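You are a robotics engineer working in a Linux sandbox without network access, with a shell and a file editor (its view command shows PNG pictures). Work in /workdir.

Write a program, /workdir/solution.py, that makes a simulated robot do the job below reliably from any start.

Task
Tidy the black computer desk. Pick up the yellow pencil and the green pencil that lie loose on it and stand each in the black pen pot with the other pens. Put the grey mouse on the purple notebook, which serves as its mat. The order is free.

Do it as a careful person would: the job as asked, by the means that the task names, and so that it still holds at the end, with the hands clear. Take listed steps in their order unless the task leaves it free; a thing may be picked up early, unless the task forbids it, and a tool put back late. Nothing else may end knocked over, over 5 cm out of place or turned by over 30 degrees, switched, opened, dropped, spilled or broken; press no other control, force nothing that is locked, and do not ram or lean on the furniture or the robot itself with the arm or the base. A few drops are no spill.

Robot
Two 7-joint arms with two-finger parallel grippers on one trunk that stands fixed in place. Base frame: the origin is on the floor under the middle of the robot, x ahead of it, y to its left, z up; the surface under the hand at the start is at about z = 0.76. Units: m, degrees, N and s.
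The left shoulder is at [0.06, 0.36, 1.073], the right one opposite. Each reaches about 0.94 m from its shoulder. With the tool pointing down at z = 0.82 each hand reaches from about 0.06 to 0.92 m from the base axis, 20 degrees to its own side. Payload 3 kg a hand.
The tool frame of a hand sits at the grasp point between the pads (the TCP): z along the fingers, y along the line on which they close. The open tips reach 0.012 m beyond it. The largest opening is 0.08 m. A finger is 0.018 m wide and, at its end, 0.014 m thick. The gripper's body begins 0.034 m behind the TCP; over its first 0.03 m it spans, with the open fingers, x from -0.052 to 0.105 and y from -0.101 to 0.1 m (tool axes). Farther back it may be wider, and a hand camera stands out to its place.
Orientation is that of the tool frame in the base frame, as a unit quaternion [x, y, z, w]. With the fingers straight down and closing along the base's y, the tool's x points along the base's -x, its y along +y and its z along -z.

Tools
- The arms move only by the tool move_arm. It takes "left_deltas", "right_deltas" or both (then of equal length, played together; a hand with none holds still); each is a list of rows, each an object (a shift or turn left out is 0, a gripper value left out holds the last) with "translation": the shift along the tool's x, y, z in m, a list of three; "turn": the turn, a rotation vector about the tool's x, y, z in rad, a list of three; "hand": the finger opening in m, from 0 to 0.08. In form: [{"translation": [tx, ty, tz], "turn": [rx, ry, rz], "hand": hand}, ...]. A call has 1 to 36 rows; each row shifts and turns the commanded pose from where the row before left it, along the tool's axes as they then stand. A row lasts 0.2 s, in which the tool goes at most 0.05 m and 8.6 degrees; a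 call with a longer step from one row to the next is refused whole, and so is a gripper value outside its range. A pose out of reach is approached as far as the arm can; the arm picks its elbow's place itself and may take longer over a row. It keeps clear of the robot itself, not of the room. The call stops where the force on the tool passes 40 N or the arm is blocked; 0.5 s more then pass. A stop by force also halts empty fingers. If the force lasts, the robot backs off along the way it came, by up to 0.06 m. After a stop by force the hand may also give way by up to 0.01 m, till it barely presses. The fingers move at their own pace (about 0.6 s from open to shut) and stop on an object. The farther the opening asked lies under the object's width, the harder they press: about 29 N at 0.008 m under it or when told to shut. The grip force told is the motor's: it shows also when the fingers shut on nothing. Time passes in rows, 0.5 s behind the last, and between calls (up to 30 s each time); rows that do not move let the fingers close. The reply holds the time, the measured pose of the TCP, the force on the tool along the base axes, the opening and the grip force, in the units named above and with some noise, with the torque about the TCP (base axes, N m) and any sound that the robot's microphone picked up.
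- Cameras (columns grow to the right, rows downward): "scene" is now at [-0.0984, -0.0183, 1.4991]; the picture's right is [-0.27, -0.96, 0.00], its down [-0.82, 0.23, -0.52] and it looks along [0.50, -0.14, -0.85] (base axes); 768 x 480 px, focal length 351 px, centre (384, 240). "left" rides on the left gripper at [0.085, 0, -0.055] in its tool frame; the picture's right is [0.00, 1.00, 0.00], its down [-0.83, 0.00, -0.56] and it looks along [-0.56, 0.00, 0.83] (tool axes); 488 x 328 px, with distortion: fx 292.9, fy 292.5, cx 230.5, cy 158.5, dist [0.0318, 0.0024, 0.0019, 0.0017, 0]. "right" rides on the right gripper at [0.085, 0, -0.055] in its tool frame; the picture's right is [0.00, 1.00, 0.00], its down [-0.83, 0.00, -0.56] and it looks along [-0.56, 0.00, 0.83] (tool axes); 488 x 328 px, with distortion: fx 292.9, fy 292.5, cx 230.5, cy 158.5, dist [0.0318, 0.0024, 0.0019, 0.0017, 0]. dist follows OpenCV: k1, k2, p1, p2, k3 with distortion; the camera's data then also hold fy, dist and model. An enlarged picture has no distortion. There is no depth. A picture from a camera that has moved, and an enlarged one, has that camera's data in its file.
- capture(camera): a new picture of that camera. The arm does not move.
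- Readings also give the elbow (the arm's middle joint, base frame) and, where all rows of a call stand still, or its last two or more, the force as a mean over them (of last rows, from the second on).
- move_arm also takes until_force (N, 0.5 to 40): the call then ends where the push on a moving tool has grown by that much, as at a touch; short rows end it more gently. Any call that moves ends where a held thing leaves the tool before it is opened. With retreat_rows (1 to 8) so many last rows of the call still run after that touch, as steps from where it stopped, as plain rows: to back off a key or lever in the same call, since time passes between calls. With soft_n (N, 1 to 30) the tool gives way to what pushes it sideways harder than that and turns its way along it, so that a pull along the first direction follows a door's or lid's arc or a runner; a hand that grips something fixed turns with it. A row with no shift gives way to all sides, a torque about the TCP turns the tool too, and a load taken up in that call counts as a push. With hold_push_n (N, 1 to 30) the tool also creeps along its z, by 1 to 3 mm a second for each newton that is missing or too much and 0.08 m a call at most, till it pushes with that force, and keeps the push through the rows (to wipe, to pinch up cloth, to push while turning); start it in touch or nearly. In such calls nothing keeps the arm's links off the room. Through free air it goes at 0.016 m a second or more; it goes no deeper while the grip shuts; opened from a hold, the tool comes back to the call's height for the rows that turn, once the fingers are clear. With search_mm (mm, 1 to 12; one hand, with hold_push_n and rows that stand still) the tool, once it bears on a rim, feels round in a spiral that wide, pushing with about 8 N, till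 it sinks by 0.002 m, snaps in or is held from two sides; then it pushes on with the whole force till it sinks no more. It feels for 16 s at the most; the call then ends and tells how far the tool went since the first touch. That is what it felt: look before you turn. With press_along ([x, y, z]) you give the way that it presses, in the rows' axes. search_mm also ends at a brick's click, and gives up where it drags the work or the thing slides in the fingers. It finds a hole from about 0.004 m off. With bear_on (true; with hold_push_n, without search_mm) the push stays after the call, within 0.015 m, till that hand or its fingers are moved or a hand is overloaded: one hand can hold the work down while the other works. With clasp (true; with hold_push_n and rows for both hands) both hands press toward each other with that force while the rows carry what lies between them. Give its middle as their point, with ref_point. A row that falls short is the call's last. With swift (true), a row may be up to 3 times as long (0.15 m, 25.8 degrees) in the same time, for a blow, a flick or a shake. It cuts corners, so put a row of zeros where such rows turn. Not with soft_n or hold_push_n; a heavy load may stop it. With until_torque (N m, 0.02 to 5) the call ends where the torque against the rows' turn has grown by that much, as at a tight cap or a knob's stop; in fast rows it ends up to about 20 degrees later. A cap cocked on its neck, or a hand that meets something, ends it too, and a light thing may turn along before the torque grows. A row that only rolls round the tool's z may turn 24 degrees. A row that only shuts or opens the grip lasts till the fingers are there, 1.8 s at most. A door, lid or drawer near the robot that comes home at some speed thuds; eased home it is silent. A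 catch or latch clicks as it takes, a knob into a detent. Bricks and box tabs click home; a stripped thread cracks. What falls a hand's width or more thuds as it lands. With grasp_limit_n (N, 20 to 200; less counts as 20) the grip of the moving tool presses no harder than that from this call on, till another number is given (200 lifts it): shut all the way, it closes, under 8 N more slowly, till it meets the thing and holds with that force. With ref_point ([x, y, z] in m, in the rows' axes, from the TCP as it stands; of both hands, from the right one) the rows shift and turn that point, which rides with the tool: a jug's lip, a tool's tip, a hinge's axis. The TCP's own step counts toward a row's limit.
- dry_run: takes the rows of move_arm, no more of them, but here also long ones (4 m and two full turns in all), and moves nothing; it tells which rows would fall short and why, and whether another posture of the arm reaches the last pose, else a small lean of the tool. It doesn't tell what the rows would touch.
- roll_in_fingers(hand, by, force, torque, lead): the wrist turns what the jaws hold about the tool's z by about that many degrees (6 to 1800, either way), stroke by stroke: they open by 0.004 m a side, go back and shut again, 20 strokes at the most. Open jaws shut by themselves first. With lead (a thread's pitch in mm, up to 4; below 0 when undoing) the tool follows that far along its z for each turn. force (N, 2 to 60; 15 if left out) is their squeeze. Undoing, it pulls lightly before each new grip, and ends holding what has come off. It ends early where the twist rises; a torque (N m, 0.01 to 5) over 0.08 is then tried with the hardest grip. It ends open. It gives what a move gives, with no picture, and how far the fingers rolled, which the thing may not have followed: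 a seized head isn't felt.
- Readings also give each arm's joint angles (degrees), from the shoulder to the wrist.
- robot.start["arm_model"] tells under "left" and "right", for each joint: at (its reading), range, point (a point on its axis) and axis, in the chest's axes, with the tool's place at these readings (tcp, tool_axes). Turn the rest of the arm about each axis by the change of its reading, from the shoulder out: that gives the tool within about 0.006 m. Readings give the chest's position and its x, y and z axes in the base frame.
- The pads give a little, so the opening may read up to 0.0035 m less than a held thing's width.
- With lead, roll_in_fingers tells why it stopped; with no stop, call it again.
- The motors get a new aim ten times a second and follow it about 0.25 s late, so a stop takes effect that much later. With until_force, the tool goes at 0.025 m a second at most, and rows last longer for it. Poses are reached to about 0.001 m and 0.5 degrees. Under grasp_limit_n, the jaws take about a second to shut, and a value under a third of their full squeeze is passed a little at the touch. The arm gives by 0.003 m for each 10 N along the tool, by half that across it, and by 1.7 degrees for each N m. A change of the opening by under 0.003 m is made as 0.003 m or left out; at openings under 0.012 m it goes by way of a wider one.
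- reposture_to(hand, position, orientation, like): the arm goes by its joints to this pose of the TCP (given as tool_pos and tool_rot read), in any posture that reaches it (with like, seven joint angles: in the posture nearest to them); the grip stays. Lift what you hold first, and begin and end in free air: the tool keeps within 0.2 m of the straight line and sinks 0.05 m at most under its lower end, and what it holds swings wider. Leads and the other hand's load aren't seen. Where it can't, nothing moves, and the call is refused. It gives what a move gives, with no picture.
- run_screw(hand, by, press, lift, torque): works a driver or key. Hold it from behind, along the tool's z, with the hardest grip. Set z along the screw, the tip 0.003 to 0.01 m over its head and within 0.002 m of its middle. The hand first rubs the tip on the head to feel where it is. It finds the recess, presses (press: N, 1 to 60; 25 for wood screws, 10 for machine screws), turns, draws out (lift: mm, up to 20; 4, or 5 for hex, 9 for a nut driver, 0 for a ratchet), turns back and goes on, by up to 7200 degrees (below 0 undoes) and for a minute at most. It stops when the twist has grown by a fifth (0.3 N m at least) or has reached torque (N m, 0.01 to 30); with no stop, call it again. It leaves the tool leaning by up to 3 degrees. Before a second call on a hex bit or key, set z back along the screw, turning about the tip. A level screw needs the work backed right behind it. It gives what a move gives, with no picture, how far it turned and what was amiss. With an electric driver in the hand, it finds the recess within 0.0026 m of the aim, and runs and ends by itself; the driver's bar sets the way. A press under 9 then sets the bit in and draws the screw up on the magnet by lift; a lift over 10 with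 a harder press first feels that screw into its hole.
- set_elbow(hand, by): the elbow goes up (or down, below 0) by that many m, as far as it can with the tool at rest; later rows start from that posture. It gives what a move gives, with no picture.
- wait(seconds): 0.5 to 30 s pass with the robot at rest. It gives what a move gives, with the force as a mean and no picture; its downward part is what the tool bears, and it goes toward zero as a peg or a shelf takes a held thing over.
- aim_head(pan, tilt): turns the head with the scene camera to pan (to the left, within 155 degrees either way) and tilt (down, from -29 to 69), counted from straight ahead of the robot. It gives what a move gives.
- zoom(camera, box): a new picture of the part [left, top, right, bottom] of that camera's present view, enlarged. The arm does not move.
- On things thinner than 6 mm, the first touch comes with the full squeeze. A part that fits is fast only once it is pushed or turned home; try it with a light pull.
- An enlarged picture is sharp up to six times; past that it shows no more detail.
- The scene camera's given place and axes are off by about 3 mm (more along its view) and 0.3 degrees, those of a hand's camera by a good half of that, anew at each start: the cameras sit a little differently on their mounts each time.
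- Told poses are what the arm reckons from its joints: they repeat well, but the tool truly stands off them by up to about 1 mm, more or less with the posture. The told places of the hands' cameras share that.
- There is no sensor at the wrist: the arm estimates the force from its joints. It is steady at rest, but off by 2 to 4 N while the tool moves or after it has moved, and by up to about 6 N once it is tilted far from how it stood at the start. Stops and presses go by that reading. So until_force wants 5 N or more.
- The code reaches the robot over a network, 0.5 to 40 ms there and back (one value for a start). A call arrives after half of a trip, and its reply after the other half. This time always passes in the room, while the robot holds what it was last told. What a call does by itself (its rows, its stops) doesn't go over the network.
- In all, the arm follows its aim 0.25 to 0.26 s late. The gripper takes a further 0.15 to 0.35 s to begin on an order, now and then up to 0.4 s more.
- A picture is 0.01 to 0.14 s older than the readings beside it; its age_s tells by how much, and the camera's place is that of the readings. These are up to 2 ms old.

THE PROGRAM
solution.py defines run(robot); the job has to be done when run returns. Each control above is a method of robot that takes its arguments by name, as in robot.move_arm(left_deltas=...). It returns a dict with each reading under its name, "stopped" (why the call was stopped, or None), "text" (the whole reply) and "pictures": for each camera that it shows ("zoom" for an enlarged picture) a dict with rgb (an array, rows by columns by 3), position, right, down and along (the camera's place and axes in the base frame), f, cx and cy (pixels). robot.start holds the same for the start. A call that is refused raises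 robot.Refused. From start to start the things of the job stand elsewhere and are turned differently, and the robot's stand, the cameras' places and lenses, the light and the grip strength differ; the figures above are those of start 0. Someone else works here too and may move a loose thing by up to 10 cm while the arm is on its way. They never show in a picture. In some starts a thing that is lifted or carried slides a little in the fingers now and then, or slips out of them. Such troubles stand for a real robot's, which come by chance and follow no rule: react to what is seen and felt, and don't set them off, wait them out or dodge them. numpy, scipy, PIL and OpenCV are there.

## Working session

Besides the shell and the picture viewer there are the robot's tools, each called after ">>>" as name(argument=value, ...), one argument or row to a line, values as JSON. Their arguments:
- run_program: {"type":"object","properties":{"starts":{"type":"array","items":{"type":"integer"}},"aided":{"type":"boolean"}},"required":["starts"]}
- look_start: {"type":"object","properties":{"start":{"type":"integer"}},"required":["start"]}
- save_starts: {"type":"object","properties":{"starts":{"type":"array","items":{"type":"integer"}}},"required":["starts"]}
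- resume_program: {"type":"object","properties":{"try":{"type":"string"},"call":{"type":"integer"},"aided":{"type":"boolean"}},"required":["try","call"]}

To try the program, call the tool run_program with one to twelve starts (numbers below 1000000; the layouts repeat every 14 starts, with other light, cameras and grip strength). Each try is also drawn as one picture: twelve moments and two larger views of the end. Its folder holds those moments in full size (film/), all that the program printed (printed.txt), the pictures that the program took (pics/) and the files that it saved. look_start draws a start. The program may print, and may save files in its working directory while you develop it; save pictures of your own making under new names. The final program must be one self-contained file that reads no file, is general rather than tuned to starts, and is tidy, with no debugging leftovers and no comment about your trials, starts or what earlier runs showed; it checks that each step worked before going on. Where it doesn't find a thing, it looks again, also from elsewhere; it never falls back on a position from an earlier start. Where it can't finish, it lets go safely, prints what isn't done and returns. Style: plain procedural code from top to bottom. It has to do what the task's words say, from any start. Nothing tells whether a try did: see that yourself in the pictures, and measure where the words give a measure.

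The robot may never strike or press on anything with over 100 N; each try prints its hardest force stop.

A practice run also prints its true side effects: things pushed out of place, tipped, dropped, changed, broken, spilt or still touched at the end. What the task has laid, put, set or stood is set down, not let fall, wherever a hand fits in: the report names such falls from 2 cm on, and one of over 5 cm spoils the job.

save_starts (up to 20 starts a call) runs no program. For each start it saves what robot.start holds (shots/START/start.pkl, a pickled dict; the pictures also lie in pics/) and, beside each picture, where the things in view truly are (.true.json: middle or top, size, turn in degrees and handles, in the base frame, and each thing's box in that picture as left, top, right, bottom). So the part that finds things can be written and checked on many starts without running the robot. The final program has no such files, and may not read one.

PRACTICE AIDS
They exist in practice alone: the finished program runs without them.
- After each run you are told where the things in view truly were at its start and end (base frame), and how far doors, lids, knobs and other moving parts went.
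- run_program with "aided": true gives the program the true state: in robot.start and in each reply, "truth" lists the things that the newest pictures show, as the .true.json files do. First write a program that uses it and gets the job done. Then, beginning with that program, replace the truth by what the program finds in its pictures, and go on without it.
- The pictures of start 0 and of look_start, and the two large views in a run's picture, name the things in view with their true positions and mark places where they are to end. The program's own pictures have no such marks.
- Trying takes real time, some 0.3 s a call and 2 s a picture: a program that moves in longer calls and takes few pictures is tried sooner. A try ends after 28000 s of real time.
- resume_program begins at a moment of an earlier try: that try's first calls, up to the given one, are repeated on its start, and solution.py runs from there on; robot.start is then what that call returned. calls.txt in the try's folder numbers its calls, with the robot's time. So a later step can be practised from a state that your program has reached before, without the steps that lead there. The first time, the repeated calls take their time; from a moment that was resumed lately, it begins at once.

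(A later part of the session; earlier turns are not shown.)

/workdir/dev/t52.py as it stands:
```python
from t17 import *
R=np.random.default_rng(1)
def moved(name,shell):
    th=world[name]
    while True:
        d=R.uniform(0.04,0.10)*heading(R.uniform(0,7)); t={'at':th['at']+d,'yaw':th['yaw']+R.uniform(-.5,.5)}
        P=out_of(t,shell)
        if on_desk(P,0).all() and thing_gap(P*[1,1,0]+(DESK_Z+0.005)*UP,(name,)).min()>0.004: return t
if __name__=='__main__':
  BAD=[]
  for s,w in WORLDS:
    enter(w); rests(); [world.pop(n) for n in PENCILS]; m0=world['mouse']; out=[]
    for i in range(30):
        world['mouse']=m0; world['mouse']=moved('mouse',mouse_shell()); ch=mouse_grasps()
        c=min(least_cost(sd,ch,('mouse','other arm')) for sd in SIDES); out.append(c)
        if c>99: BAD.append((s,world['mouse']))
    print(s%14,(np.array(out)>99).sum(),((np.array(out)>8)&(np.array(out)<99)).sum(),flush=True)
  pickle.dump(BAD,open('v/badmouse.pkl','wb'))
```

View /workdir/runs/036_start104/film.png

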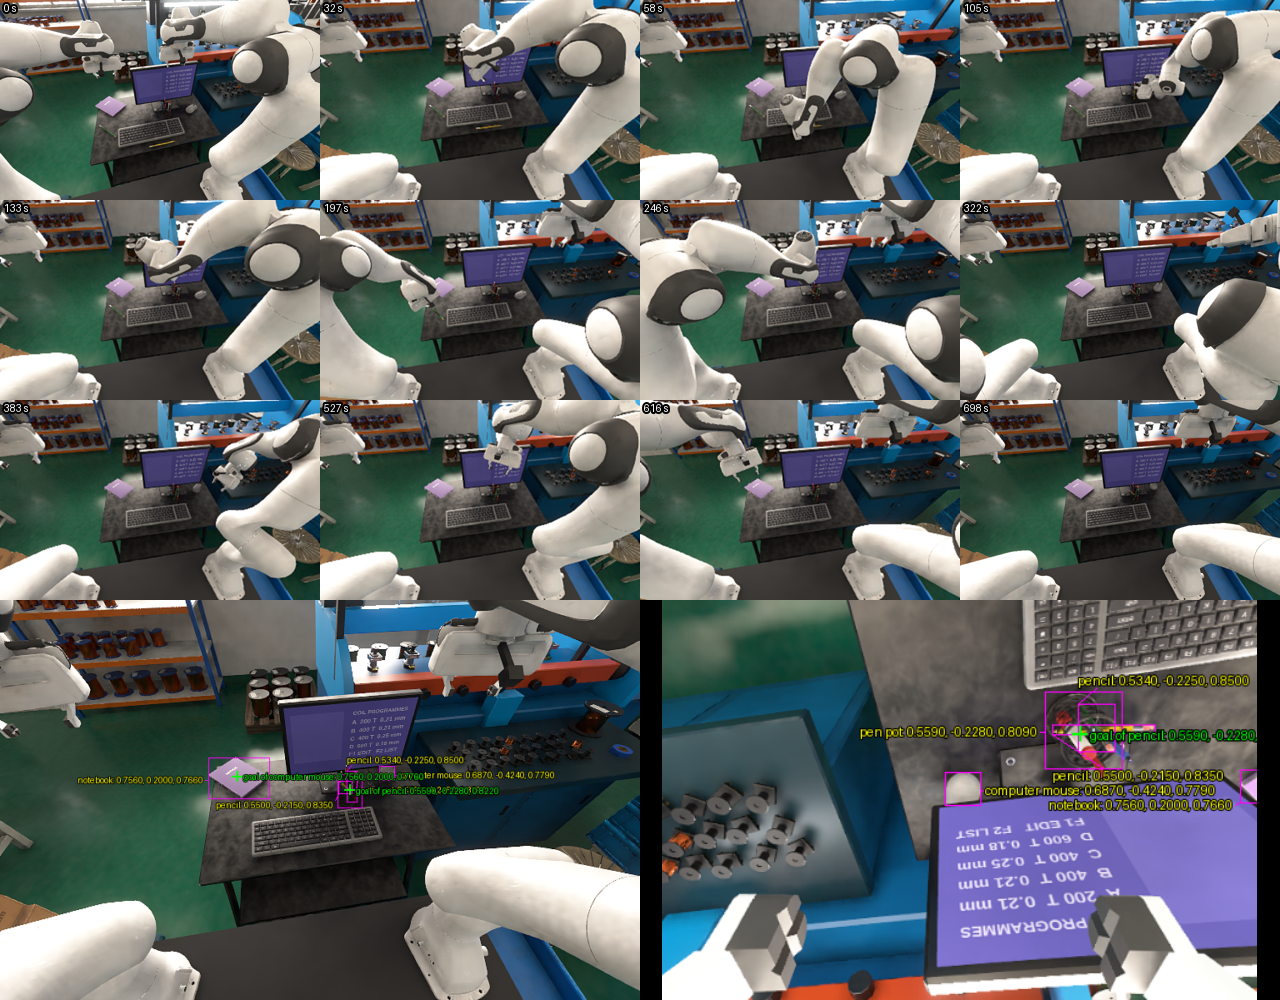

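```bash
cd /workdir; cat dev/p0_head.py; grep -n "def mouse_shell" -A14 dev/p*.py; cat dev/t62.py
```

```text
"""Tidy the desk: stand two pencils in the pen pot and put the mouse on the notebook."""
import cv2
import numpy as np
from scipy import ndimage, optimize
from scipy.spatial.transform import Rotation

SIDES = ("left", "right")
UP = np.array([0.0, 0.0, 1.0])

# Sizes of the furniture and of the things (m).
DESK_Z = 0.76
DESK_SIZE = np.array([0.56, 0.84])
SCREEN_ON_DESK = np.array([0.083, -0.12])     # from the desk's middle: to its back, to its left
SCREEN_WIDTH, SCREEN_BOTTOM, SCREEN_TOP = 0.442, DESK_Z + 0.065, DESK_Z + 0.344
SIZE = {"keyboard": np.array([0.135, 0.44, 0.026]),
        "notebook": np.array([0.21, 0.155, 0.013]),
        "mouse": np.array([0.112, 0.063, 0.038])}
# The mouse as a stack of rings: share of its length, share of its width, shift to its front, height, fall to its front.
MOUSE_RINGS = ((0.95, 0.75, 0.0, 0.002, 0.03), (1.02, 1.0, 0.0, 0.0155, 0.06),
               (0.82, 0.86, 0.001, 0.028, 0.07), (0.45, 0.4, -0.01, 0.036, 0.05))
# Grips on the mouse: the hand's turn (degrees), its place along the mouse, its tilt, and its lean to one side (degrees).
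FIRM_GRIPS = ([0, 180], [-0.012, -0.024, 0.002, 0.016], [0, -10, 10, -20, 20, -30, 30, 45], [0])
ANY_GRIPS = ([-30, -15, 0, 15, 30, 150, 165, 180, 195, 210], [-0.036, -0.024, -0.012, 0.002, 0.016, 0.034],
             [-45, -30, -15, 0, 15, 30, 45, 55, 65], [-15, 0, 15])
PENCILS = ("yellow pencil", "green pencil")
PENCIL_LENGTH, PENCIL_RADIUS, PENCIL_TOP = 0.175, 0.004, 0.0065
PAINT = np.array([0.024, 0.160])              # where a pencil's paint begins and ends, from the eraser
POT_RADIUS, POT_BORE, POT_FLOOR, POT_RIM = 0.04, 0.036, DESK_Z + 0.004, DESK_Z + 0.098
# What may stand in the pot, by colour: length, radius, the share of the length where the colour begins, the top's colour.
STICKS = {"white": (0.135, 0.01, 0.35, "red"), "blue": (0.141, 0.0055, 0.25, "silver"),
          "red": (0.141, 0.0055, 0.25, "silver"), "black": (0.141, 0.0055, 0.25, "silver"),
          **{name: (PENCIL_LENGTH, PENCIL_RADIUS, 0.2, None) for name in PENCILS}}

ELBOW_FOLD = 168                              # degrees; folded farther, the arm comes too near itself

# The hand, in tool axes.
CAMERA_AT = np.array([0.085, 0.0, -0.055])
CAMERA_AXES = np.array([[0.0, 1.0, 0.0], [-0.827, 0.0, -0.563], [-0.563, 0.0, 0.827]])
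FINGERTIP, FINGER_HALF_WIDTH = 0.012, 0.009
WIDE_OPEN, PENCIL_OPENING = 0.08, 0.018
HAND_BOXES = np.array([[[-0.021, -0.101, -0.065], [0.021, 0.101, -0.034]],
                       [[-0.031, -0.103, -0.100], [0.031, 0.103, -0.065]],
                       [[-0.055, -0.018, -0.085], [-0.031, 0.018, -0.044]],
                       [[0.074, -0.016, -0.086], [0.108, 0.016, -0.053]],
                       [[0.031, -0.008, -0.108], [0.074, 0.008, -0.074]]])
WRIST_BALLS = np.array([[0, 0, -0.245, 0.055], [0, 0, -0.19, 0.06], [0, 0, -0.135, 0.05],
                        [0, 0.055, -0.125, 0.035], [0, -0.055, -0.125, 0.035]])
HAND_BALLS = np.array([[0, 0.06, -0.06, 0.05], [0, -0.06, -0.06, 0.05], [0, 0, -0.02, 0.05], [0.08, 0, -0.07, 0.035]])

rng = np.random.default_rng(0)
arms = {}       # each arm's joint model
now = {}        # the robot's latest readings
mounts = {}     # how far each hand's camera sits from its told place, in its own axes
world = {}      # what has been seen, by name


# ---------------------------------------------------------------- geometry

def norm(v):
    return np.linalg.norm(v, axis=-1)


def unit(v):
    v = np.asarray(v, float)
    return v / np.maximum(norm(v), 1e-9)[..., None]


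def heading(yaw):
    """Level unit vectors at these angles (rad)."""
    yaw = np.asarray(yaw, float)
    return np.stack([np.cos(yaw), np.sin(yaw), np.zeros_like(yaw)], -1)


def yaw_of(v):
    return np.arctan2(v[..., 1], v[..., 0])


def turn(axis, angle):
    """Rotation matrices about these axes by these angles (rad)."""
    vectors = unit(axis) * np.asarray(angle, float)[..., None]
    return Rotation.from_rotvec(vectors.reshape(-1, 3)).as_matrix().reshape(vectors.shape + (3,))


def swing(a, b):
    """The shortest rotations that take the unit vectors a to b."""
    axis = np.cross(a, b)
    return turn(axis, np.arctan2(norm(axis), np.sum(a * b, -1)))


def apply(rotation, v):
    return (rotation @ np.asarray(v, float)[..., None])[..., 0]


def grid(*values):
    """Every combination of these values, one to a row."""
    return np.stack(np.meshgrid(*values, indexing="ij"), -1).reshape(-1, len(values))


def into(frame, points):
    """Base-frame points in the axes of a thing that has a place and a yaw."""
    return (points - frame["at"]) @ turn(UP, frame["yaw"])


def out_of(frame, points):
    return frame["at"] + points @ turn(UP, frame["yaw"]).T


def box_distance(points, half):
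    """Signed distance of points from a box that is centred on their origin."""
    over = np.abs(points) - half
    outside = np.maximum(over, 0)
    return np.sqrt(np.einsum("...i,...i", outside, outside)) + np.minimum(over.max(-1), 0)


def segment_distance(points, a, b):
    along = np.clip(np.sum((points - a) * (b - a), -1) / np.sum((b - a) ** 2, -1), 0, 1)
    return norm(points - a - along[..., None] * (b - a))


def box_points(low, high, spacing):
    """Points on the faces of a box."""
    points = grid(*[np.linspace(a, b, int(np.ceil((b - a) / spacing)) + 1) for a, b in zip(low, high)])
    return points[np.any(np.isclose(points, low) | np.isclose(points, high), 1)]


def ramp(value, low, high):
    return np.clip((value - low) / (high - low), 0, 1)


def shortfall(value, wanted):
    """0 where the value is as large as wanted, growing to 1 where it is nil."""
    return np.maximum(1 - value / wanted, 0) ** 2


dev/p4_find.py:155:def mouse_shell():
dev/p4_find.py-156-    """Points on the mouse in its own frame (x to its front), ring by ring."""
dev/p4_find.py-157-    x = np.array([-0.056, -0.052, -0.046, -0.034, -0.02, -0.005, 0.032, 0.044, 0.051, 0.056])
dev/p4_find.py-158-    y = np.array([0.002, 0.015, 0.023, 0.030, 0.0315, 0.0305, 0.027, 0.023, 0.016, 0.002])
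dev/p4_find.py-159-    x, y = np.r_[x, x], np.r_[y, -y]
dev/p4_find.py-160-    return np.vstack([np.c_[long * x + ahead, wide * y, z - fall * x] for long, wide, ahead, z, fall in MOUSE_RINGS])
dev/p4_find.py-161-
dev/p4_find.py-162-
dev/p4_find.py-163-def hull_outline(points):
dev/p4_find.py-164-    """Evenly spaced places round the hull of points in a plane, and the outward normals there."""
dev/p4_find.py-165-    hull = cv2.convexHull(points.astype(np.float32), clockwise=False)[:, 0].astype(float)
dev/p4_find.py-166-    sides = np.roll(hull, -1, 0) - hull
dev/p4_find.py-167-    way = np.r_[0, np.cumsum(norm(sides))]
dev/p4_find.py-168-    stations = np.arange(64) / 64 * way[-1]
dev/p4_find.py-169-    index = np.searchsorted(way[:-1], stations, "right") - 1
from t52 import *
BAD=pickle.load(open('v/badmouse.pkl','rb')); W=dict(WORLDS); out=[]; ims=[]
enter(WORLDS[0][1]); world.pop('pot'); print(np.isfinite(mouse_grasps()[2]).reshape(8,8).astype(int).tolist())
for s,m in BAD:
    enter(W[s]); rests(); [world.pop(n) for n in PENCILS]; world['mouse']=m; t=time.time()
    best=[]
    for sd in SIDES:
        ch=drawings(sd); ws=postures_for(sd,ch,('mouse','other arm'))
        if ws: best.append((ws[0][0],ch[0][ws[0][1]],ch[1][ws[0][1],0]))
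    t=time.time()-t
    if not best: out.append('-'); im=draw(0,S=420)
    else:
        c,P,R=min(best,key=lambda b:b[0]); im=draw(0,[P[:3],P[2:],placed(P[2],R,np.array([[0,.04,0],[0,-.04,0]]))],S=420); world['mouse']=dict(m,at=m['at']+(P[-1]-P[2])*[1,1,0]); out.append('%.0f>%.0f'%(c,min(least_cost(sd,mouse_grasps(),('mouse','other arm')) for sd in SIDES)))
    ims.append(im[50:250,230:400].copy())
print(t,sum(o!='-' for o in out),' '.join(out)); tile(ims,11,'v/show.png',0.85)
```

```bash
cd /workdir; cat dev/p1_kin.py
```

```text
# ---------------------------------------------------------------- the arms' kinematics

def learn_arms(start):
    chest = np.array(start["chest position"], float)
    axes = np.array(start["chest axes"], float)
    for side in SIDES:
        model = start["arm_model"][side]
        joint_axes = unit(np.array(model["axis"]) @ axes)
        limits = np.array(model["range"], float).T
        limits[1, 3] = min(limits[1, 3], ELBOW_FOLD)
        arms[side] = {"at": np.array(model["at"]), "range": limits,
                      "point": chest + np.array(model["point"]) @ axes, "axis": joint_axes,
                      "cross": np.cross(np.eye(3), joint_axes[:, None]),
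                      "tcp": chest + np.array(model["tcp"]) @ axes,
                      "tool": Rotation.from_matrix((np.array(model["tool_axes"]) @ axes).T).as_matrix()}
        arms[side]["home"] = yaw_of(np.array(start[side + "_tool_pos"]) - shoulder(side))


def shoulder(side):
    return arms[side]["point"][0]


def joints(side):
    return np.array(now[side + "_joint angles"], float)


def tool(side):
    return np.array(now[side + "_tool_pos"], float), Rotation.from_quat(now[side + "_tool_rot"]).as_matrix()


def forward(side, q):
    """Tool place, tool axes, joint points and joint axes for rows of joint angles."""
    arm = arms[side]
    angles = np.radians(q - arm["at"])
    rotation = np.tile(np.eye(3), (len(q), 1, 1))
    place = np.tile(arm["point"][0], (len(q), 1))
    links = np.diff(np.vstack([arm["point"], arm["tcp"]]), axis=0)
    points, axes = [], []
    for j, cross in enumerate(arm["cross"]):
        points.append(place)
        axes.append(rotation @ arm["axis"][j])
        angle = angles[:, j, None, None]
        rotation = rotation @ (np.eye(3) + np.sin(angle) * cross + (1 - np.cos(angle)) * (cross @ cross))
        place = place + rotation @ links[j]
    return place, rotation @ arm["tool"], np.stack(points, 1), np.stack(axes, 1)


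def inverse(side, places, rotations, q, rounds=12, relax=0.0):
    """Joint angles near q for these tool poses, whether they get there, and how freely the tool moves there.

    With relax, the spare joint motion is spent on getting away from the joints' limits.
    """
    low, high = arms[side]["range"]
    for step in range(rounds + 1):
        place, rotation, points, axes = forward(side, q)
        twist = 0.5 * np.cross(rotation, rotations, axis=1).sum(2)
        error = np.hstack([places - place, 0.3 * twist])
        jacobian = np.concatenate([np.cross(axes, place[:, None] - points), 0.3 * axes], 2)
        square = jacobian.transpose(0, 2, 1) @ jacobian
        if step == rounds:
            break
        ease = -relax * (step < rounds - 6) * ((2 * q - low - high) / (high - low)) ** 3
        wanted = error - apply(jacobian.transpose(0, 2, 1), ease)
        change = ease + (jacobian @ np.linalg.solve(square + 3e-4 * np.eye(6), wanted[..., None]))[..., 0]
        change /= np.maximum(np.abs(change).max(1, keepdims=True) / 0.4, 1)
        q = np.clip(q + np.degrees(change), low + 4, high - 4)
    reached = (norm(error) < 0.002) & (np.sum(rotation * rotations, (1, 2)) > 2.9)
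    return q, reached, np.sqrt(np.maximum(np.linalg.eigvalsh(square)[:, 0], 0))


def seed_postures(side, places):
    """Random elbow-up postures that point roughly at these places."""
    arm = arms[side]
    q = rng.uniform([-40, -40, -50, 60, -140, 20, -190], [40, 50, 50, 140, 140, 130, 100], (len(places), 7))
    ahead = np.c_[q[:, :1] * 0, q[:, 1:]]
    wrist = forward(side, ahead)[2][:, 4] - shoulder(side)
    bearing = np.angle(np.exp(1j * (yaw_of(places - shoulder(side)) - yaw_of(wrist))))
    q[:, 0] = np.degrees(bearing) * arm["axis"][0][2]
    return q


# ---------------------------------------------------------------- what the arms may hit

def hand_boxes(opening):
    """The hand with its fingers, as boxes in tool axes."""
    inner = opening / 2
    finger = np.array([[[-0.009, inner, -0.008], [0.009, inner + 0.014, FINGERTIP]],
                       [[-0.010, inner, -0.020], [0.010, inner + 0.020, -0.008]],
                       [[-0.011, inner, -0.034], [0.011, inner + 0.026, -0.020]]])
    return np.concatenate([HAND_BOXES, finger, np.sort(finger * [1, -1, 1], axis=1)])


def hand_points(opening, load=None):
    """Points on the hand and on what it holds."""
    return np.vstack([box_points(low, high, 0.036) for low, high in hand_boxes(opening)] + ([load["points"]] if load else []))


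def finger_points(opening):
    return np.vstack([box_points(low, high, 0.009) for low, high in hand_boxes(opening)[len(HAND_BOXES):]])


def names(load):
    return (load["name"],) if load else ()


def arm_balls(side, q):
    """Balls that cover the arm from the upper arm to the flange, then coarse ones for the hand."""
    place, rotation, points, axes = forward(side, q)
    top, elbow, wrist = points[:, 2], points[:, 3], points[:, 4]
    forearm = unit(axes[:, 4] * np.sum(axes[:, 4] * (wrist - elbow), 1, keepdims=True))
    balls = [(top + t * (shoulder(side) - top), 0.07) for t in (0.55, 0.25)]
    balls += [(elbow + s * axes[:, 3], 0.07) for s in (-0.05, 0.05)]
    balls += [(wrist - t * forearm, 0.07) for t in (0.31, 0.23)]
    balls += [(wrist - t * forearm + s * axes[:, 5], r)
              for t, s, r in ((0.15, 0.03, 0.06), (0.15, -0.03, 0.06), (0.08, 0.06, 0.05), (0.08, -0.06, 0.05),
                              (0, 0.075, 0.055), (0, -0.075, 0.055), (0, 0, 0.06))]
    balls += [(place + rotation @ ball[:3], ball[3]) for ball in np.vstack([WRIST_BALLS, HAND_BALLS])]
    return np.stack([centre for centre, _ in balls], 1), np.array([radius for _, radius in balls])


def solids(skip=()):
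    """The things seen so far, as upright boxes: their frame and their half sizes."""
    boxes = []
    if "desk" in world:
        desk = world["desk"]
        for at, half in (([0.016, 0, 0.205], [0.022, 0.236, 0.155]), ([0.07, 0, 0.15], [0.04, 0.05, 0.15]),
                         ([0.045, 0, 0], [0.111, 0.112, 0.012])):
            boxes.append(({"at": out_of(desk, np.r_[SCREEN_ON_DESK, 0] + at), "yaw": desk["yaw"]}, np.array(half)))
    for name, size in SIZE.items():
        if name in world and name not in skip:
            boxes.append((world[name], size * [0.5, 0.5, 1]))
    return boxes


def thing_gap(points, skip=()):
    """Distance of points from the things on the desk."""
    gap = np.ones(points.shape[:-1])
    for frame, half in solids(skip):
        gap = np.minimum(gap, box_distance(into(frame, points), half))
    if "pot" in world and "pot" not in skip:
        offset = points - world["pot"]["at"]
        beside, above = norm(offset[..., :2]), offset[..., 2]
        flare = POT_RADIUS + np.clip(above - 0.07, 0, 0.03)
        gap = np.minimum(gap, box_distance(np.stack([beside, above], -1), np.stack([flare, flare * 0 + 0.18], -1)))
    for name in PENCILS:
        if name in world and name not in skip:
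            gap = np.minimum(gap, segment_distance(points, *world[name]["ends"]) - PENCIL_RADIUS)
    return gap


def room_gap(side, points):
    """How far points lie inside the space taken as free: where the arm began, round the desk, and on the way to it."""
    flat, foot = points * [1, 1, 0], shoulder(side) * [1, 1, 0]
    home = np.minimum(0.24 - segment_distance(flat, foot, foot + 0.3 * heading(arms[side]["home"])), points[..., 2] - DESK_Z - 0.15)
    between = 0.3 - segment_distance(flat, foot, world.get("desk", world["gaze"])["at"] * [1, 1, 0])
    if "desk" not in world:
        return np.maximum(home, np.minimum(between + 0.05, points[..., 2] - SCREEN_TOP - 0.04))
    around = -box_distance(into(world["desk"], points)[..., :2] + [0.15, 0], DESK_SIZE / 2 + [0.2, 0.28])
    return np.minimum(np.max([home, around, between], 0), points[..., 2] - DESK_Z)


def arm_gap(side, q, skip=()):
    """The arm's clearance from the room, the things on the desk, and the rest of the robot."""
    centres, radii = arm_balls(side, q)
    links, sizes = centres[:, :-4], radii[:-4]
    gap = np.minimum(np.min(thing_gap(links, skip) - sizes, 1), np.min(room_gap(side, links) - sizes, 1) + 0.015)
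    other = SIDES[side == "left"]
    if "other arm" not in skip:
        others = arm_balls(other, joints(other)[None])[0][0]
        squares = norm(centres)[..., None] ** 2 + norm(others) ** 2 - 2 * centres @ others.T
        gap = np.minimum(gap, np.min(np.sqrt(np.abs(squares)) - radii[:, None] - radii, (1, 2)) - 0.03)
    posts = [(shoulder(other), 0.13, 0), (np.array([-0.1, 0, 1.55]), 0.09, 0), (shoulder(side), 0.115, 8)]
    for top, radius, first in posts:
        to_post = segment_distance(centres[:, first:], top, top * [1, 1, 0]) - radii[first:] - radius
        gap = np.minimum(gap, to_post.min(1))
    to_upper_arm = norm(centres[:, -7:, None] - centres[:, None, :2]) - radii[-7:, None] - radii[:2]
    return np.minimum(gap, to_upper_arm.min((1, 2)))


def placed(places, rotations, points):
    """Points given in tool axes, in the base frame for each tool pose."""
    return places[..., None, :] + points @ np.swapaxes(rotations, -1, -2)


def hand_gap(places, rotations, points, skip=()):
    return thing_gap(placed(places, rotations, points), skip).min(-1)


def hand_distance(places, rotations, opening, points):
    """For each tool pose, how far each of these base-frame points lies from the hand."""
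    local = (points - places[:, None]) @ rotations
    return np.min([box_distance(local - (low + high) / 2, (high - low) / 2) for low, high in hand_boxes(opening)], 0)


# ---------------------------------------------------------------- planning

def postures_for(side, chains, skip=(), limit=60, seeds=14):
    """Ways for one arm to run through chains of tool poses, the best first.

    chains holds the places and the rotations (chain, pose, ...) and a cost for each chain.
    A way is (cost, chain, posture at the chain's first pose).
    """
    places, rotations, costs = chains
    stretch = norm(places - 0.207 * rotations[..., 2] - shoulder(side)).max(1)
    room = np.min(thing_gap(placed(places, rotations, WRIST_BALLS[:, :3]), skip) - WRIST_BALLS[:, 3], (1, 2))
    promise = np.where((stretch < 0.8) & (room > 0.008), costs + 3 * shortfall(room, 0.05) + 2 * ramp(stretch, 0.7, 0.8), np.inf)
    order = np.argsort(promise)[:np.isfinite(promise).sum()]
    low, high = arms[side]["range"]
    for first in range(0, min(len(order), 4 * limit), limit):
        chain = np.repeat(order[first:first + limit], seeds)
        q = seed_postures(side, places[chain, -1])
        q[::seeds] = joints(side)
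        q, good, _ = inverse(side, places[chain, -1], rotations[chain, -1], q, 36, 0.15)
        cost = np.zeros(len(q))
        for k in reversed(range(places.shape[1])):
            q, chain, cost = q[good], chain[good], cost[good]
            if not len(q):
                break
            q, good, freedom = inverse(side, places[chain, k], rotations[chain, k], q, 6)
            gap, play = arm_gap(side, q, skip), np.minimum(q - low, high - q).min(1)
            good &= (gap > 0.008) & (play > 7) & (freedom > 0.02)
            cost = np.maximum(cost, 3 * shortfall(gap, 0.05) + 2 * shortfall(play, 30) + 2 * shortfall(freedom, 0.07))
        else:
            if good.any():
                q, chain, cost = q[good], chain[good], cost[good]
                cost += costs[chain] + np.abs(q - joints(side)).max(1) / 300
                cost += np.sum((q[:, [1, 2, 4]] / [120, 120, 200]) ** 2, 1)
                return [(cost[i], chain[i], q[i]) for i in np.argsort(cost)]
    return []


def least_cost(side, chains, skip):
    return min([way[0] for way in postures_for(side, chains, skip)], default=100)


def strain(side, q, load):
    """For rows of postures: the tool's place, the least clearance, and the cost of a metre's way.

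    A load is best kept low and well inside the desk's edges, where it comes to no harm if it slips.
    """
    skip = names(load)
    place, rotation = forward(side, q)[:2]
    points = placed(place, rotation, hand_points(now[side + "_width"]))
    gap = np.min([arm_gap(side, q, skip), thing_gap(points, skip).min(1), room_gap(side, points[:, ::3]).min(1)], 0)
    rate = 1 + 12 * shortfall(gap, 0.03 if load else 0.05)
    if load:
        points = placed(place, rotation, load["points"])
        heights = points[..., 2] - DESK_Z
        gap = np.minimum(gap, np.minimum(thing_gap(points, skip), heights).min(1) + 0.004)
        off_desk = box_distance(into(world["desk"], points.mean(1))[:, :2], DESK_SIZE / 2 - 0.11)
        rate += 40 * heights.mean(1) + 60 * np.maximum(off_desk, 0)
        if "up" in load:
            rate += 300 * np.maximum(heights.min(1) - 0.05, 0)
            gap = np.minimum(gap, 0.1 - heights.min(1))
    return place, gap, rate


def skimming(places, rotations, load):
    """These tool places, at the height that has the load just clear of the desk or of the low things near it."""
    points = placed(places, rotations, load["points"])
    drop = points[..., 2].min(-1, keepdims=True) - DESK_Z - 0.018
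    near = thing_gap(points - drop[..., None] * UP, names(load)).min(-1, keepdims=True) < 0.055
    return places - (drop - SIZE["keyboard"][2] * near) * UP


def cheapest_way(legs):
    """The cost of the best way through layers of nodes, given each leg's cost (layer, to, from), and its nodes."""
    total, before = np.zeros(legs.shape[2]), []
    for leg in legs:
        before.append(np.argmin(leg + total, 1))
        total = np.min(leg + total, 1)
    nodes = [np.argmin(total)]
    for choice in before[::-1]:
        nodes.append(choice[nodes[-1]])
    return total.min(), np.array(nodes[::-1])


def plan_path(side, goal, load=None):
    """The cost of a way clear of everything to a goal posture, and its postures, or None. A load goes in short steps."""
    start = joints(side)
    ends, end_gaps, _ = strain(side, np.array([start, goal]), load)
    sweep, way = np.abs(goal - start).max(), norm(ends[1] - ends[0])
    count = int(np.clip(max(sweep / 12, way / 0.025) + 2, 2, 20) if load else np.clip(max(sweep / 22, way / 0.1) + 2, 4, 10))
    line, centres = np.linspace(start, goal, count + 1), np.linspace(*ends, count + 1)
    along = np.linspace(0, 1, 4 * count + 1)
    needed = np.minimum(0.014, np.minimum(end_gaps[0] + 0.1 * along, end_gaps[1] + 0.1 * (1 - along)) - 0.004)

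    def clearance(path):
        return strain(side, np.vstack([np.linspace(path[:-1], path[1:], 4, False, axis=1).reshape(-1, 7), goal]), load)[1]

    if not load and np.all(clearance(line) > np.maximum(needed, min(0.04, end_gaps.min() - 0.003))):
        return 0, np.linspace(start, goal, int(sweep / 60) + 2)[1:]
    rotations = forward(side, line)[1][:, None]
    if load and "up" in load:
        rotations = swing(rotations @ load["up"], UP) @ rotations
    best, reach = None, min(0.06 + 0.3 * way + sweep / 1200, 0.3)
    for scale, size in ((1, 150), (0.5, 70), (0.2, 50), (0.08, 30)):
        places = centres[:, None] + reach * scale * rng.uniform(-1, 1, (count + 1, size, 3))
        places[:, 0] = centres
        if load:
            places[:, 1::2] = skimming(places[:, 1::2], rotations, load)
        q = inverse(side, places.reshape(-1, 3), np.repeat(rotations[:, 0], size, 0), np.repeat(line, size, 0), 7)[0]
        q[:size], q[-size:] = start, goal
        q, places, gaps, rates = (part.reshape(count + 1, size, -1) for part in (q, *strain(side, q, load)))
        turns = np.abs(q[1:, :, None] - q[:-1, None]).max(-1)
        steps = norm(places[1:, :, None] - places[:-1, None]) + turns / 400
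        lack = np.maximum(needed[::4, None, None] - gaps, 0)
        legs = steps * (rates[1:] + rates[:-1].swapaxes(1, 2)) / 2 + 20 * steps ** 2 + (lack[1:] > 0) * (20 + 1000 * lack[1:])
        legs += 100 * (turns > 50) + 100 * np.maximum(steps - (0.09 if load else 0.25), 0)
        middles = (places[1:, :, None] + places[:-1, None]) / 2
        for _ in range(12):
            cost, nodes = cheapest_way(legs)
            path = q[np.arange(count + 1), nodes]
            faults = np.flatnonzero(np.any((clearance(path) < needed)[1:].reshape(count, 4), 1))
            if not len(faults):
                if np.abs(np.diff(path, axis=0)).max() < 50 and (not best or cost < best[0]):
                    best = cost, path[1:]
                break
            for k in faults:
                legs[k] += 3 * (norm(middles[k] - middles[k, nodes[k + 1], nodes[k]]) < 0.2 * reach * scale)
        centres = places[np.arange(count + 1), nodes]
        if best and not load and scale < 1:
            break
    return best
```

```bash
cd /workdir; cat dev/t52.py; cat dev/sim.py | head -60; cat dev/build.sh dev/mkres.py dev/x_mouse.py
```

```text
from t17 import *
R=np.random.default_rng(1)
def moved(name,shell):
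    th=world[name]
    while True:
        d=R.uniform(0.04,0.10)*heading(R.uniform(0,7)); t={'at':th['at']+d,'yaw':th['yaw']+R.uniform(-.5,.5)}
        P=out_of(t,shell)
        if on_desk(P,0).all() and thing_gap(P*[1,1,0]+(DESK_Z+0.005)*UP,(name,)).min()>0.004: return t
if __name__=='__main__':
  BAD=[]
  for s,w in WORLDS:
    enter(w); rests(); [world.pop(n) for n in PENCILS]; m0=world['mouse']; out=[]
    for i in range(30):
        world['mouse']=m0; world['mouse']=moved('mouse',mouse_shell()); ch=mouse_grasps()
        c=min(least_cost(sd,ch,('mouse','other arm')) for sd in SIDES); out.append(c)
        if c>99: BAD.append((s,world['mouse']))
    print(s%14,(np.array(out)>99).sum(),((np.array(out)>8)&(np.array(out)<99)).sum(),flush=True)
  pickle.dump(BAD,open('v/badmouse.pkl','wb'))
# offline worlds from kept data
from off import *
G=load(['p0_head.py','dbg.py','p1_kin.py','p2_move.py','p3_see.py','p4_find.py','p4b_pot.py','p5_look.py','p6_survey.py','p6b_carry.py','p7_pencil.py','p8_mouse.py']); G['log']=lambda *a:0; globals().update(G)
import os
D=sorted(glob.glob('runs/009_*')+glob.glob('runs/010_*'),key=lambda d:int(d.split('start')[1])%14)
def make(d):
    K=kept(d); s=int(d.split('start')[1]); learn_arms(pickle.load(open(f'shots/{s}/start.pkl','rb'))); world.clear()
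    h=[k for k in K if k['tag']=='head'][0]; now.update(h['now']); world['desk']=find_desk(h['pic']); world['gaze']=world['desk']; T=truth(s)
    for t in T:
        c=np.array(t['centre']); y=np.radians(t['yaw']); at=np.r_[c[:2],DESK_Z]
        if t['name']=='pen pot': world['pot']={'at':at}
        n={'keyboard':'keyboard','notebook':'notebook','computer mouse':'mouse'}.get(t['name'])
        if n: world[n]={'at':at,'yaw':y+np.pi/2}
        if t['name']=='pencil': world[PENCILS[int(into(world['desk'],c)[1]>0.2)]]={'ends':c+np.outer([-0.087,0.088],heading(y))}
    if 'mouse' not in world: world['mouse']={'at':np.array([0.173,-0.74,0.76]),'yaw':np.radians(92)}
    P=[]
    for k in K:
        if k['tag']=='pot': now.update(k['now']); P.append(prepare(k['pic']))
    for p in P: p['position']=p['position']+world['pot']['at']-find_pot(p,world['pot']['at'],0.02)
    S={}
    for col in('white','blue','red','black'): S[col],v=fit_stick(P,col,S)
    world['pot']['sticks']=S; now.update(h['now'])
    return s,pickle.loads(pickle.dumps((dict(arms),dict(now),dict(world))))
if not os.path.exists('v/worlds.pkl'): pickle.dump([make(d) for d in D],open('v/worlds.pkl','wb'))
WORLDS=pickle.load(open('v/worlds.pkl','rb'))
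def enter(w):
    a,n,wo=pickle.loads(pickle.dumps(w)); arms.update(a); now.update(n); world.clear(); world.update(wo)
#!/bin/bash
# build.sh [final] : assemble solution.py
cd /workdir/dev
if [ "$1" = final ]; then
  cat p0_head.py p1_kin.py p2_move.py p3_see.py p4_find.py p4b_pot.py p5_look.py p6_survey.py p6b_carry.py p7_pencil.py p8_mouse.py p9_run.py | grep -v '#DBG' > ../solution.py
else
  cat p0_head.py dbg.py p1_kin.py p2_move.py p3_see.py p4_find.py p4b_pot.py p5_look.py p6_survey.py p6b_carry.py p7_pencil.py p8_mouse.py p9_run.py ${1:-dbg_run.py} > ../solution.py
fi
python3 -m py_compile ../solution.py && wc -l ../solution.py
# mkres.py start [body-file] : build a resumable debug solution
import sys,pickle,subprocess,numpy as np
st=pickle.load(open(f'/workdir/shots/{int(sys.argv[1])%14}/start.pkl','rb'))
def plain(x):
    if isinstance(x,dict): return {k:plain(v) for k,v in x.items() if k!='rgb'}
    return np.asarray(x).tolist()
base={k:plain(st[k]) for k in ('arm_model','chest position','chest axes')}
body=open('/workdir/dev/'+(sys.argv[2] if len(sys.argv)>2 else 'dbg_run.py')).read()
open('/workdir/dev/x_tmp.py','w').write(body+f'''
run_inner=run
def run(robot):
    class R:
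        def __getattr__(s,n): return getattr(robot,n)
    r=R(); r.start=dict({base!r},**robot.start); r.start['pictures']={{c:robot.capture(camera=c)['pictures'][c] for c in ('scene','left','right')}}
    run_inner(r)
''')
subprocess.run(['/workdir/dev/build.sh','x_tmp.py'])
run_job=run
def run(robot):
    import traceback
    try: run_job(robot)
    except Exception: print(traceback.format_exc()[-200:]); log(traceback.format_exc())
    finally: dump()
PENCILS=()
```

```bash
cd /workdir; cat dev/p2_move.py dev/p5_look.py dev/p6b_carry.py dev/p9_run.py
```

```text
# ---------------------------------------------------------------- moving

def call(action, **arguments):
    """Run one of the robot's controls and note its readings."""
    reply = action(**arguments)
    now.update({key: value for key, value in reply.items() if key != "pictures"})
    if reply.get("stopped") and ("until_force" not in arguments or "40" in reply["stopped"]): log("STOP", action.__name__, reply["stopped"][:150], [tool(s)[0].round(3) for s in SIDES])  #DBG
    return reply


def glide(robot, side, poses, step=0.02, **options):
    """Move the tool in straight lines through these poses. Returns why it stopped early, or None."""
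    place, rotation = tool(side)
    rows = []
    for next_place, next_rotation in poses:
        twist = Rotation.from_matrix(rotation.T @ next_rotation).as_rotvec()
        count = int(np.ceil(max(norm(next_place - place) / step, norm(twist) / min(6 * step, 0.13), 1e-6)))
        for i in range(count):
            axes = rotation @ Rotation.from_rotvec(twist * i / count).as_matrix()
            rows.append({"translation": ((next_place - place) @ axes / count).tolist(),
                         "turn": (twist / count).tolist()})
        place, rotation = next_place, next_rotation
    for first in range(0, len(rows), 36):
        stopped = call(robot.move_arm, **{side + "_deltas": rows[first:first + 36]}, **options)["stopped"]
        if stopped:
            return stopped
    return None


def shift(robot, side, offset, step=0.02, **options):
    place, rotation = tool(side)
    return glide(robot, side, [(place + offset, rotation)], step, **options)


def set_fingers(robot, side, opening):
    """Open or shut the fingers; once more if a stop has halted them."""
    for _ in range(2):
        if not call(robot.move_arm, **{side + "_deltas": [{"hand": float(opening)}, {}, {}]})["stopped"]:
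            break


def follow(robot, side, path, load=None):
    """Go through these postures. False where the arm refuses, is stopped, loses its load or ends up otherwise."""
    for q in path:
        place, rotation = forward(side, q[None])[:2]
        try:
            reply = call(robot.reposture_to, hand=side, position=place[0].tolist(), like=q.tolist(),
                         orientation=Rotation.from_matrix(rotation[0]).as_quat().tolist())
        except robot.Refused as refusal:
            log("refused", q.round(), refusal)  #DBG
            return False
        if reply["stopped"]:
            call(robot.wait, seconds=1.5)
        elbows = forward(side, np.array([q, joints(side)]))[2][:, 3]
        if reply["stopped"] or norm(elbows[0] - elbows[1]) > 0.06 or np.abs(joints(side) - q)[3:].max() > 25:
            log("follow off", q.round(), joints(side), reply["stopped"])  #DBG
            return False
        if load and not holds(side, load):
            log("lost", load["name"], tool(side)[0].round(3))  #DBG
            return False
    return True


def holds(side, load):
    return now[side + "_width"] > 0.4 * load["width"]


def go_to(robot, side, chains, load=None, skip=()):
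    """Bring the tool to the first pose of the best chain that can be run. Returns that chain's number, or None."""
    goals = []
    for way in postures_for(side, chains, skip):
        if len(goals) < 6 and all(np.abs(way[2] - other[2]).max() > 25 for other in goals):
            goals.append(way)
    while goals and (not load or holds(side, load)):
        plans = []
        for number, (cost, _, goal) in enumerate(goals):
            plan = None if plans and (not load or cost + 1 > min(plans)[0]) else plan_path(side, goal, load)
            if plan:
                plans.append((cost + plan[0], number, plan[1]))
        log("path", side, [(round(p[0], 1), p[1], len(p[2])) for p in plans])  #DBG
        if not plans:
            break
        _, number, path = min(plans)
        chain = goals.pop(number)[1]
        if follow(robot, side, path, load):
            return chain
    return None


def rest_pose(side, bearing):
    place = shoulder(side) + 0.33 * heading(bearing) + [0, 0, 0.19]
    return place, turn(UP, bearing) @ np.diag([-1.0, 1.0, -1.0])


def draw_back(robot, side):
    """Before anything is known of the room: draw the hand up and back along its own arm."""
    glide(robot, side, [(rest_pose(side, arms[side]["home"])[0], tool(side)[1])], 0.04)


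def rest(robot, side):
    """Fold the arm up by its own shoulder, out of the head camera's view and the other arm's way."""
    bearings = np.r_[np.sign(shoulder(side)[1]) * np.array([0.15, -0.2, 0.6]), arms[side]["home"]]
    places, rotations = (np.array(part) for part in zip(*[rest_pose(side, bearing) for bearing in bearings]))
    place, rotation = tool(side)
    if np.any((norm(places - place) < 0.02) & (np.abs(rotations - rotation).max((1, 2)) < 0.1)):
        return True
    return go_to(robot, side, (places[:, None], rotations[:, None], np.arange(4.0))) is not None


def rest_both(robot):
    for side in SIDES:
        rest(robot, side)


def make_room(robot, side):
    return rest(robot, SIDES[side == "left"])


def touch_down(robot, side, place, rotation):
    """Go slowly to a pose, ending at a light touch. Returns by how much the tool fell short."""
    for force in (6, 9):
        stopped = glide(robot, side, [(place, rotation)], 0.001, until_force=force)
        log("touch", force, stopped and stopped[:130], (1000 * (tool(side)[0] - place)).round(1), now[side + "_force"])  #DBG
        if not stopped or norm(tool(side)[0] - place) < 0.006:
            break
    return norm(tool(side)[0] - place)


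def stack(places, rotations, costs, offsets):
    """Chains that come to each pose by way of these offsets from it."""
    places = np.stack([places + offset for offset in offsets] + [places], 1)
    return places, np.repeat(rotations[:, None], places.shape[1], 1), costs


# ---------------------------------------------------------------- looking

def camera_now(robot, camera):
    """A camera's data as it stands, without taking a picture."""
    data = dict(robot.start["pictures"][camera])
    if camera == "scene":
        return now.get("scene", data)
    place, rotation = tool(camera)
    data["position"] = place + rotation @ CAMERA_AT
    data["right"], data["down"], data["along"] = CAMERA_AXES @ rotation.T
    return data


def corrected(robot, picture, camera, load):
    """The picture, prepared: brightened if its camera is a dark one, and with that camera where it has been found to sit."""
    keep(camera, picture)  #DBG
    gain = np.clip(220 / np.percentile(robot.start["pictures"][camera]["rgb"].max(2) + 1.0, 98), 1, 4)
    position = picture["position"] + mounts.get(camera, np.zeros(3)) @ camera_axes(picture)
    return prepare(dict(picture, rgb=np.minimum(gain * picture["rgb"], 255), position=position), load)


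def capture(robot, camera, load=None):
    picture = call(robot.capture, camera=camera)["pictures"][camera]
    if camera == "scene":
        now["scene"] = picture
    return corrected(robot, picture, camera, load)


def enlarge(robot, camera, points, load=None):
    """An enlarged picture of the part of a camera's view that holds these points."""
    data = camera_now(robot, camera)
    full = np.array(data["rgb"].shape[1::-1])
    pixels = np.clip(project(data, points), 0, full)
    size = full * np.clip(np.max(np.ptp(pixels, axis=0) / full), 1 / 6, 0.98)
    corner = np.clip((pixels.min(0) + pixels.max(0) - size) / 2, 0, full - size)
    box = np.r_[corner, corner + size].astype(int).tolist()
    return corrected(robot, call(robot.zoom, camera=camera, box=box)["pictures"]["zoom"], camera, load)


def surroundings(place, reach, height=0.0):
    """Points round a place on the desk, from the desk's top up to a height."""
    ring = place * [1, 1, 0] + reach * heading(np.arange(8) * np.pi / 4)
    return np.vstack([ring + DESK_Z * UP, ring + (DESK_Z + height) * UP])


def hidden(eyes, target):
    """Whether the monitor stands between these eyes and the target."""
    if "desk" not in world:
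        return np.zeros(eyes.shape[:-1], bool)
    frame, half = solids()[0]
    sight = target + np.linspace(0.05, 1, 40)[:, None] * (eyes[..., None, :] - target)
    return box_distance(into(frame, sight), half).min(-1) < 0.012


def view_poses(target, eyes, costs, load):
    """One-pose chains that put a hand's camera at one of these places, looking at the target."""
    costs = np.where(hidden(eyes, target), np.inf, costs)
    rolls = np.arange(12) * np.pi / 6
    along = np.repeat(unit(target - eyes), len(rolls), 0)
    right = apply(swing(-UP, along), heading(np.tile(rolls, len(eyes))))
    rotations = np.stack([right, np.cross(along, right), along], -1) @ CAMERA_AXES
    places = np.repeat(eyes, len(rolls), 0) - rotations @ CAMERA_AT
    gap = hand_gap(places, rotations, hand_points(WIDE_OPEN, load), names(load))
    costs = np.repeat(costs, len(rolls)) + 3 * shortfall(gap, 0.06) + 0.6 * (1 + rotations[:, 2, 2])
    return places[:, None], rotations[:, None], np.where(gap > 0.02, costs, np.inf)


def eyes_around(target, distances, leans, bearings):
    """Places above a target, and each one's distance, lean from upright and bearing."""
    choice = grid(distances, leans, bearings)
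    lean = choice[:, 1:2]
    return target + choice[:, :1] * (np.sin(lean) * heading(choice[:, 2]) + np.cos(lean) * UP), choice


def look_down(robot, side, target, distance, load=None):
    """Bring a hand's camera above the target. False where it cannot get there."""
    eyes, choice = eyes_around(target, distance * np.array([1, 1.25, 1.6]), [0.05, 0.3, 0.55, 0.8], np.arange(8) * np.pi / 4)
    costs = 2.5 * choice[:, 1] + choice[:, 0] / distance
    return go_to(robot, side, view_poses(target, eyes, costs, load), load) is not None


def look_aslant(robot, side, target, distance, lean, before, load=None):
    """Bring a hand's camera to a view of the target at about that lean, unlike the views from the places before."""
    eyes, choice = eyes_around(target, distance * np.array([1, 1.2]), lean * np.array([0.7, 1, 1.3]), np.arange(18) * np.pi / 9)
    apart = np.min([norm(unit(eyes - target) - unit(eye - target)) for eye in before], 0)
    costs = 3 * np.abs(choice[:, 1] - lean) + choice[:, 0] / distance + 10 * shortfall(apart, 0.7)
    return go_to(robot, side, view_poses(target, eyes, np.where(apart > 0.25, costs, np.inf), load), load) is not None


def face(robot, target):
    """Turn the head to a place."""
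    sight = target - camera_now(robot, "scene")["position"]
    tilt = np.degrees(np.arctan2(-sight[2], norm(sight[:2])))
    call(robot.aim_head, pan=float(np.clip(np.degrees(yaw_of(sight)), -150, 150)), tilt=float(np.clip(tilt, 0, 68)))
    return capture(robot, "scene")


def nearest_side(place):
    return sorted(SIDES, key=lambda side: norm(shoulder(side) - place))


# ---------------------------------------------------------------- taking up and setting down

def take_up(robot, side, load, opening):
    """Shut the fingers and lift a little. Returns whether the load came along; if not, the hand is open and clear."""
    set_fingers(robot, side, 0)
    log("shut", now[side + "_width"], now[side + "_grip_force"])  #DBG
    if abs(now[side + "_width"] - load["width"]) < 0.003 + 0.1 * load["width"]:
        shift(robot, side, 0.02 * UP, 0.005)
        if holds(side, load):
            return True
    log("missed", load["name"], now[side + "_width"])  #DBG
    set_fingers(robot, side, opening)
    shift(robot, side, 0.07 * UP)
    return False


def note_left(load):
    """Note a load as lying right under the hand, where it has been set down or lost."""
    place, rotation = tool(load["side"])
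    foot, yaw = place + rotation @ load["foot"], yaw_of(rotation @ load["axes"][:, 0])
    thing = as_thing(np.r_[foot[:2], yaw], floor_at(foot))
    if load["name"] in PENCILS:
        thing = {"ends": thing["at"] + PENCIL_RADIUS * UP + np.outer([-0.5, 0.5], PENCIL_LENGTH * heading(yaw))}
    world[load["name"]] = thing


def placings(load, feet, yaws, costs, skip=()):
    """Chains that set a load down level, with its middle over these places."""
    rotations = turn(UP, yaws) @ load["axes"].T
    places = feet - rotations @ load["foot"]
    gap = hand_gap(places, rotations, hand_points(load["width"] + 0.017, load), names(load) + skip)
    costs = costs + 4 * shortfall(gap, 0.035) + 20 * shortfall(gap, 0.016)
    return stack(places, rotations, np.where(gap > 0.008, costs, np.inf), [0.03 * UP])


def reach_cost(side, places):
    """How far these places on the desk lie outside an arm's easy reach."""
    reach = norm((places - shoulder(side))[:, :2])
    return 30 * np.maximum(reach - 0.62, 0) + 20 * np.maximum(0.4 - reach, 0)


def on_free_desk(load, side, goal):
    """Placings on the bare desk, where that arm can take the load up again, best near its goal."""
    feet = desk_map(0, 0.025, -0.06).reshape(-1, 3)
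    feet = feet[thing_gap(feet, names(load)) > 0.045]
    costs = reach_cost(side, feet) + 4 * norm(feet - goal)
    yaws = np.arange(12) * np.pi / 6
    feet, costs, yaws = np.repeat(feet, len(yaws), 0), np.repeat(costs, len(yaws)), np.tile(yaws, len(feet))
    points = placed(feet, turn(UP, yaws), (load["points"] - load["foot"]) @ load["axes"])
    return placings(load, feet, yaws, np.where(on_desk(points, -0.03).all(1), costs, np.inf))


def set_down(robot, load):
    """Lower a load from just above its place till it stands, let go and lift the hand off."""
    side = load["side"]
    place, rotation = tool(side)
    foot = place + rotation @ load["foot"]
    place = place - (foot[2] - DESK_Z) * UP
    glide(robot, side, [(place + (floor_at(foot) + 0.018) * UP, rotation)], 0.005, until_force=9)
    for floor in (floor_at(foot), 0):
        if touch_down(robot, side, place + (floor - 0.003) * UP, rotation) > 0.001:
            break
    note_left(load)
    set_fingers(robot, side, min(load["width"] + 0.017, WIDE_OPEN))
    shift(robot, side, 0.07 * UP)


def lay_aside(robot, load, side, goal):
    """Set a load down on the bare desk, for that arm to take on to its goal; failing that, right below."""
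    for near in (middle_of(goal), tool(load["side"])[0]):
        if go_to(robot, load["side"], on_free_desk(load, side, near), load, names(load)) is not None:
            break
    if holds(load["side"], load):
        set_down(robot, load)
    else:
        note_left(load)


# ---------------------------------------------------------------- the job

def run(robot):
    now.update({key: value for key, value in robot.start.items() if key != "pictures"})
    learn_arms(robot.start)
    if not survey(robot):
        print("Nothing is done: the desk was not found.")
        return
    for lap in range(3):
        for name in sorted(2 * PENCILS, reverse=True):
            if not in_pot(name):
                log("=== try", name)  #DBG
                tidy_pencil(robot, name)
        for tries in range(3 * lap, 3 * lap + 3):
            if not on_mat():
                log("=== try mouse")  #DBG
                tidy_mouse(robot, tries)
    rest_both(robot)
    left = [f"the {name} is not in the pot" for name in PENCILS if not in_pot(name)]
    left += [] if on_mat() else ["the mouse is not on the notebook"]
    print("Not done: " + "; ".join(left) + "." if left else "All done.")
```

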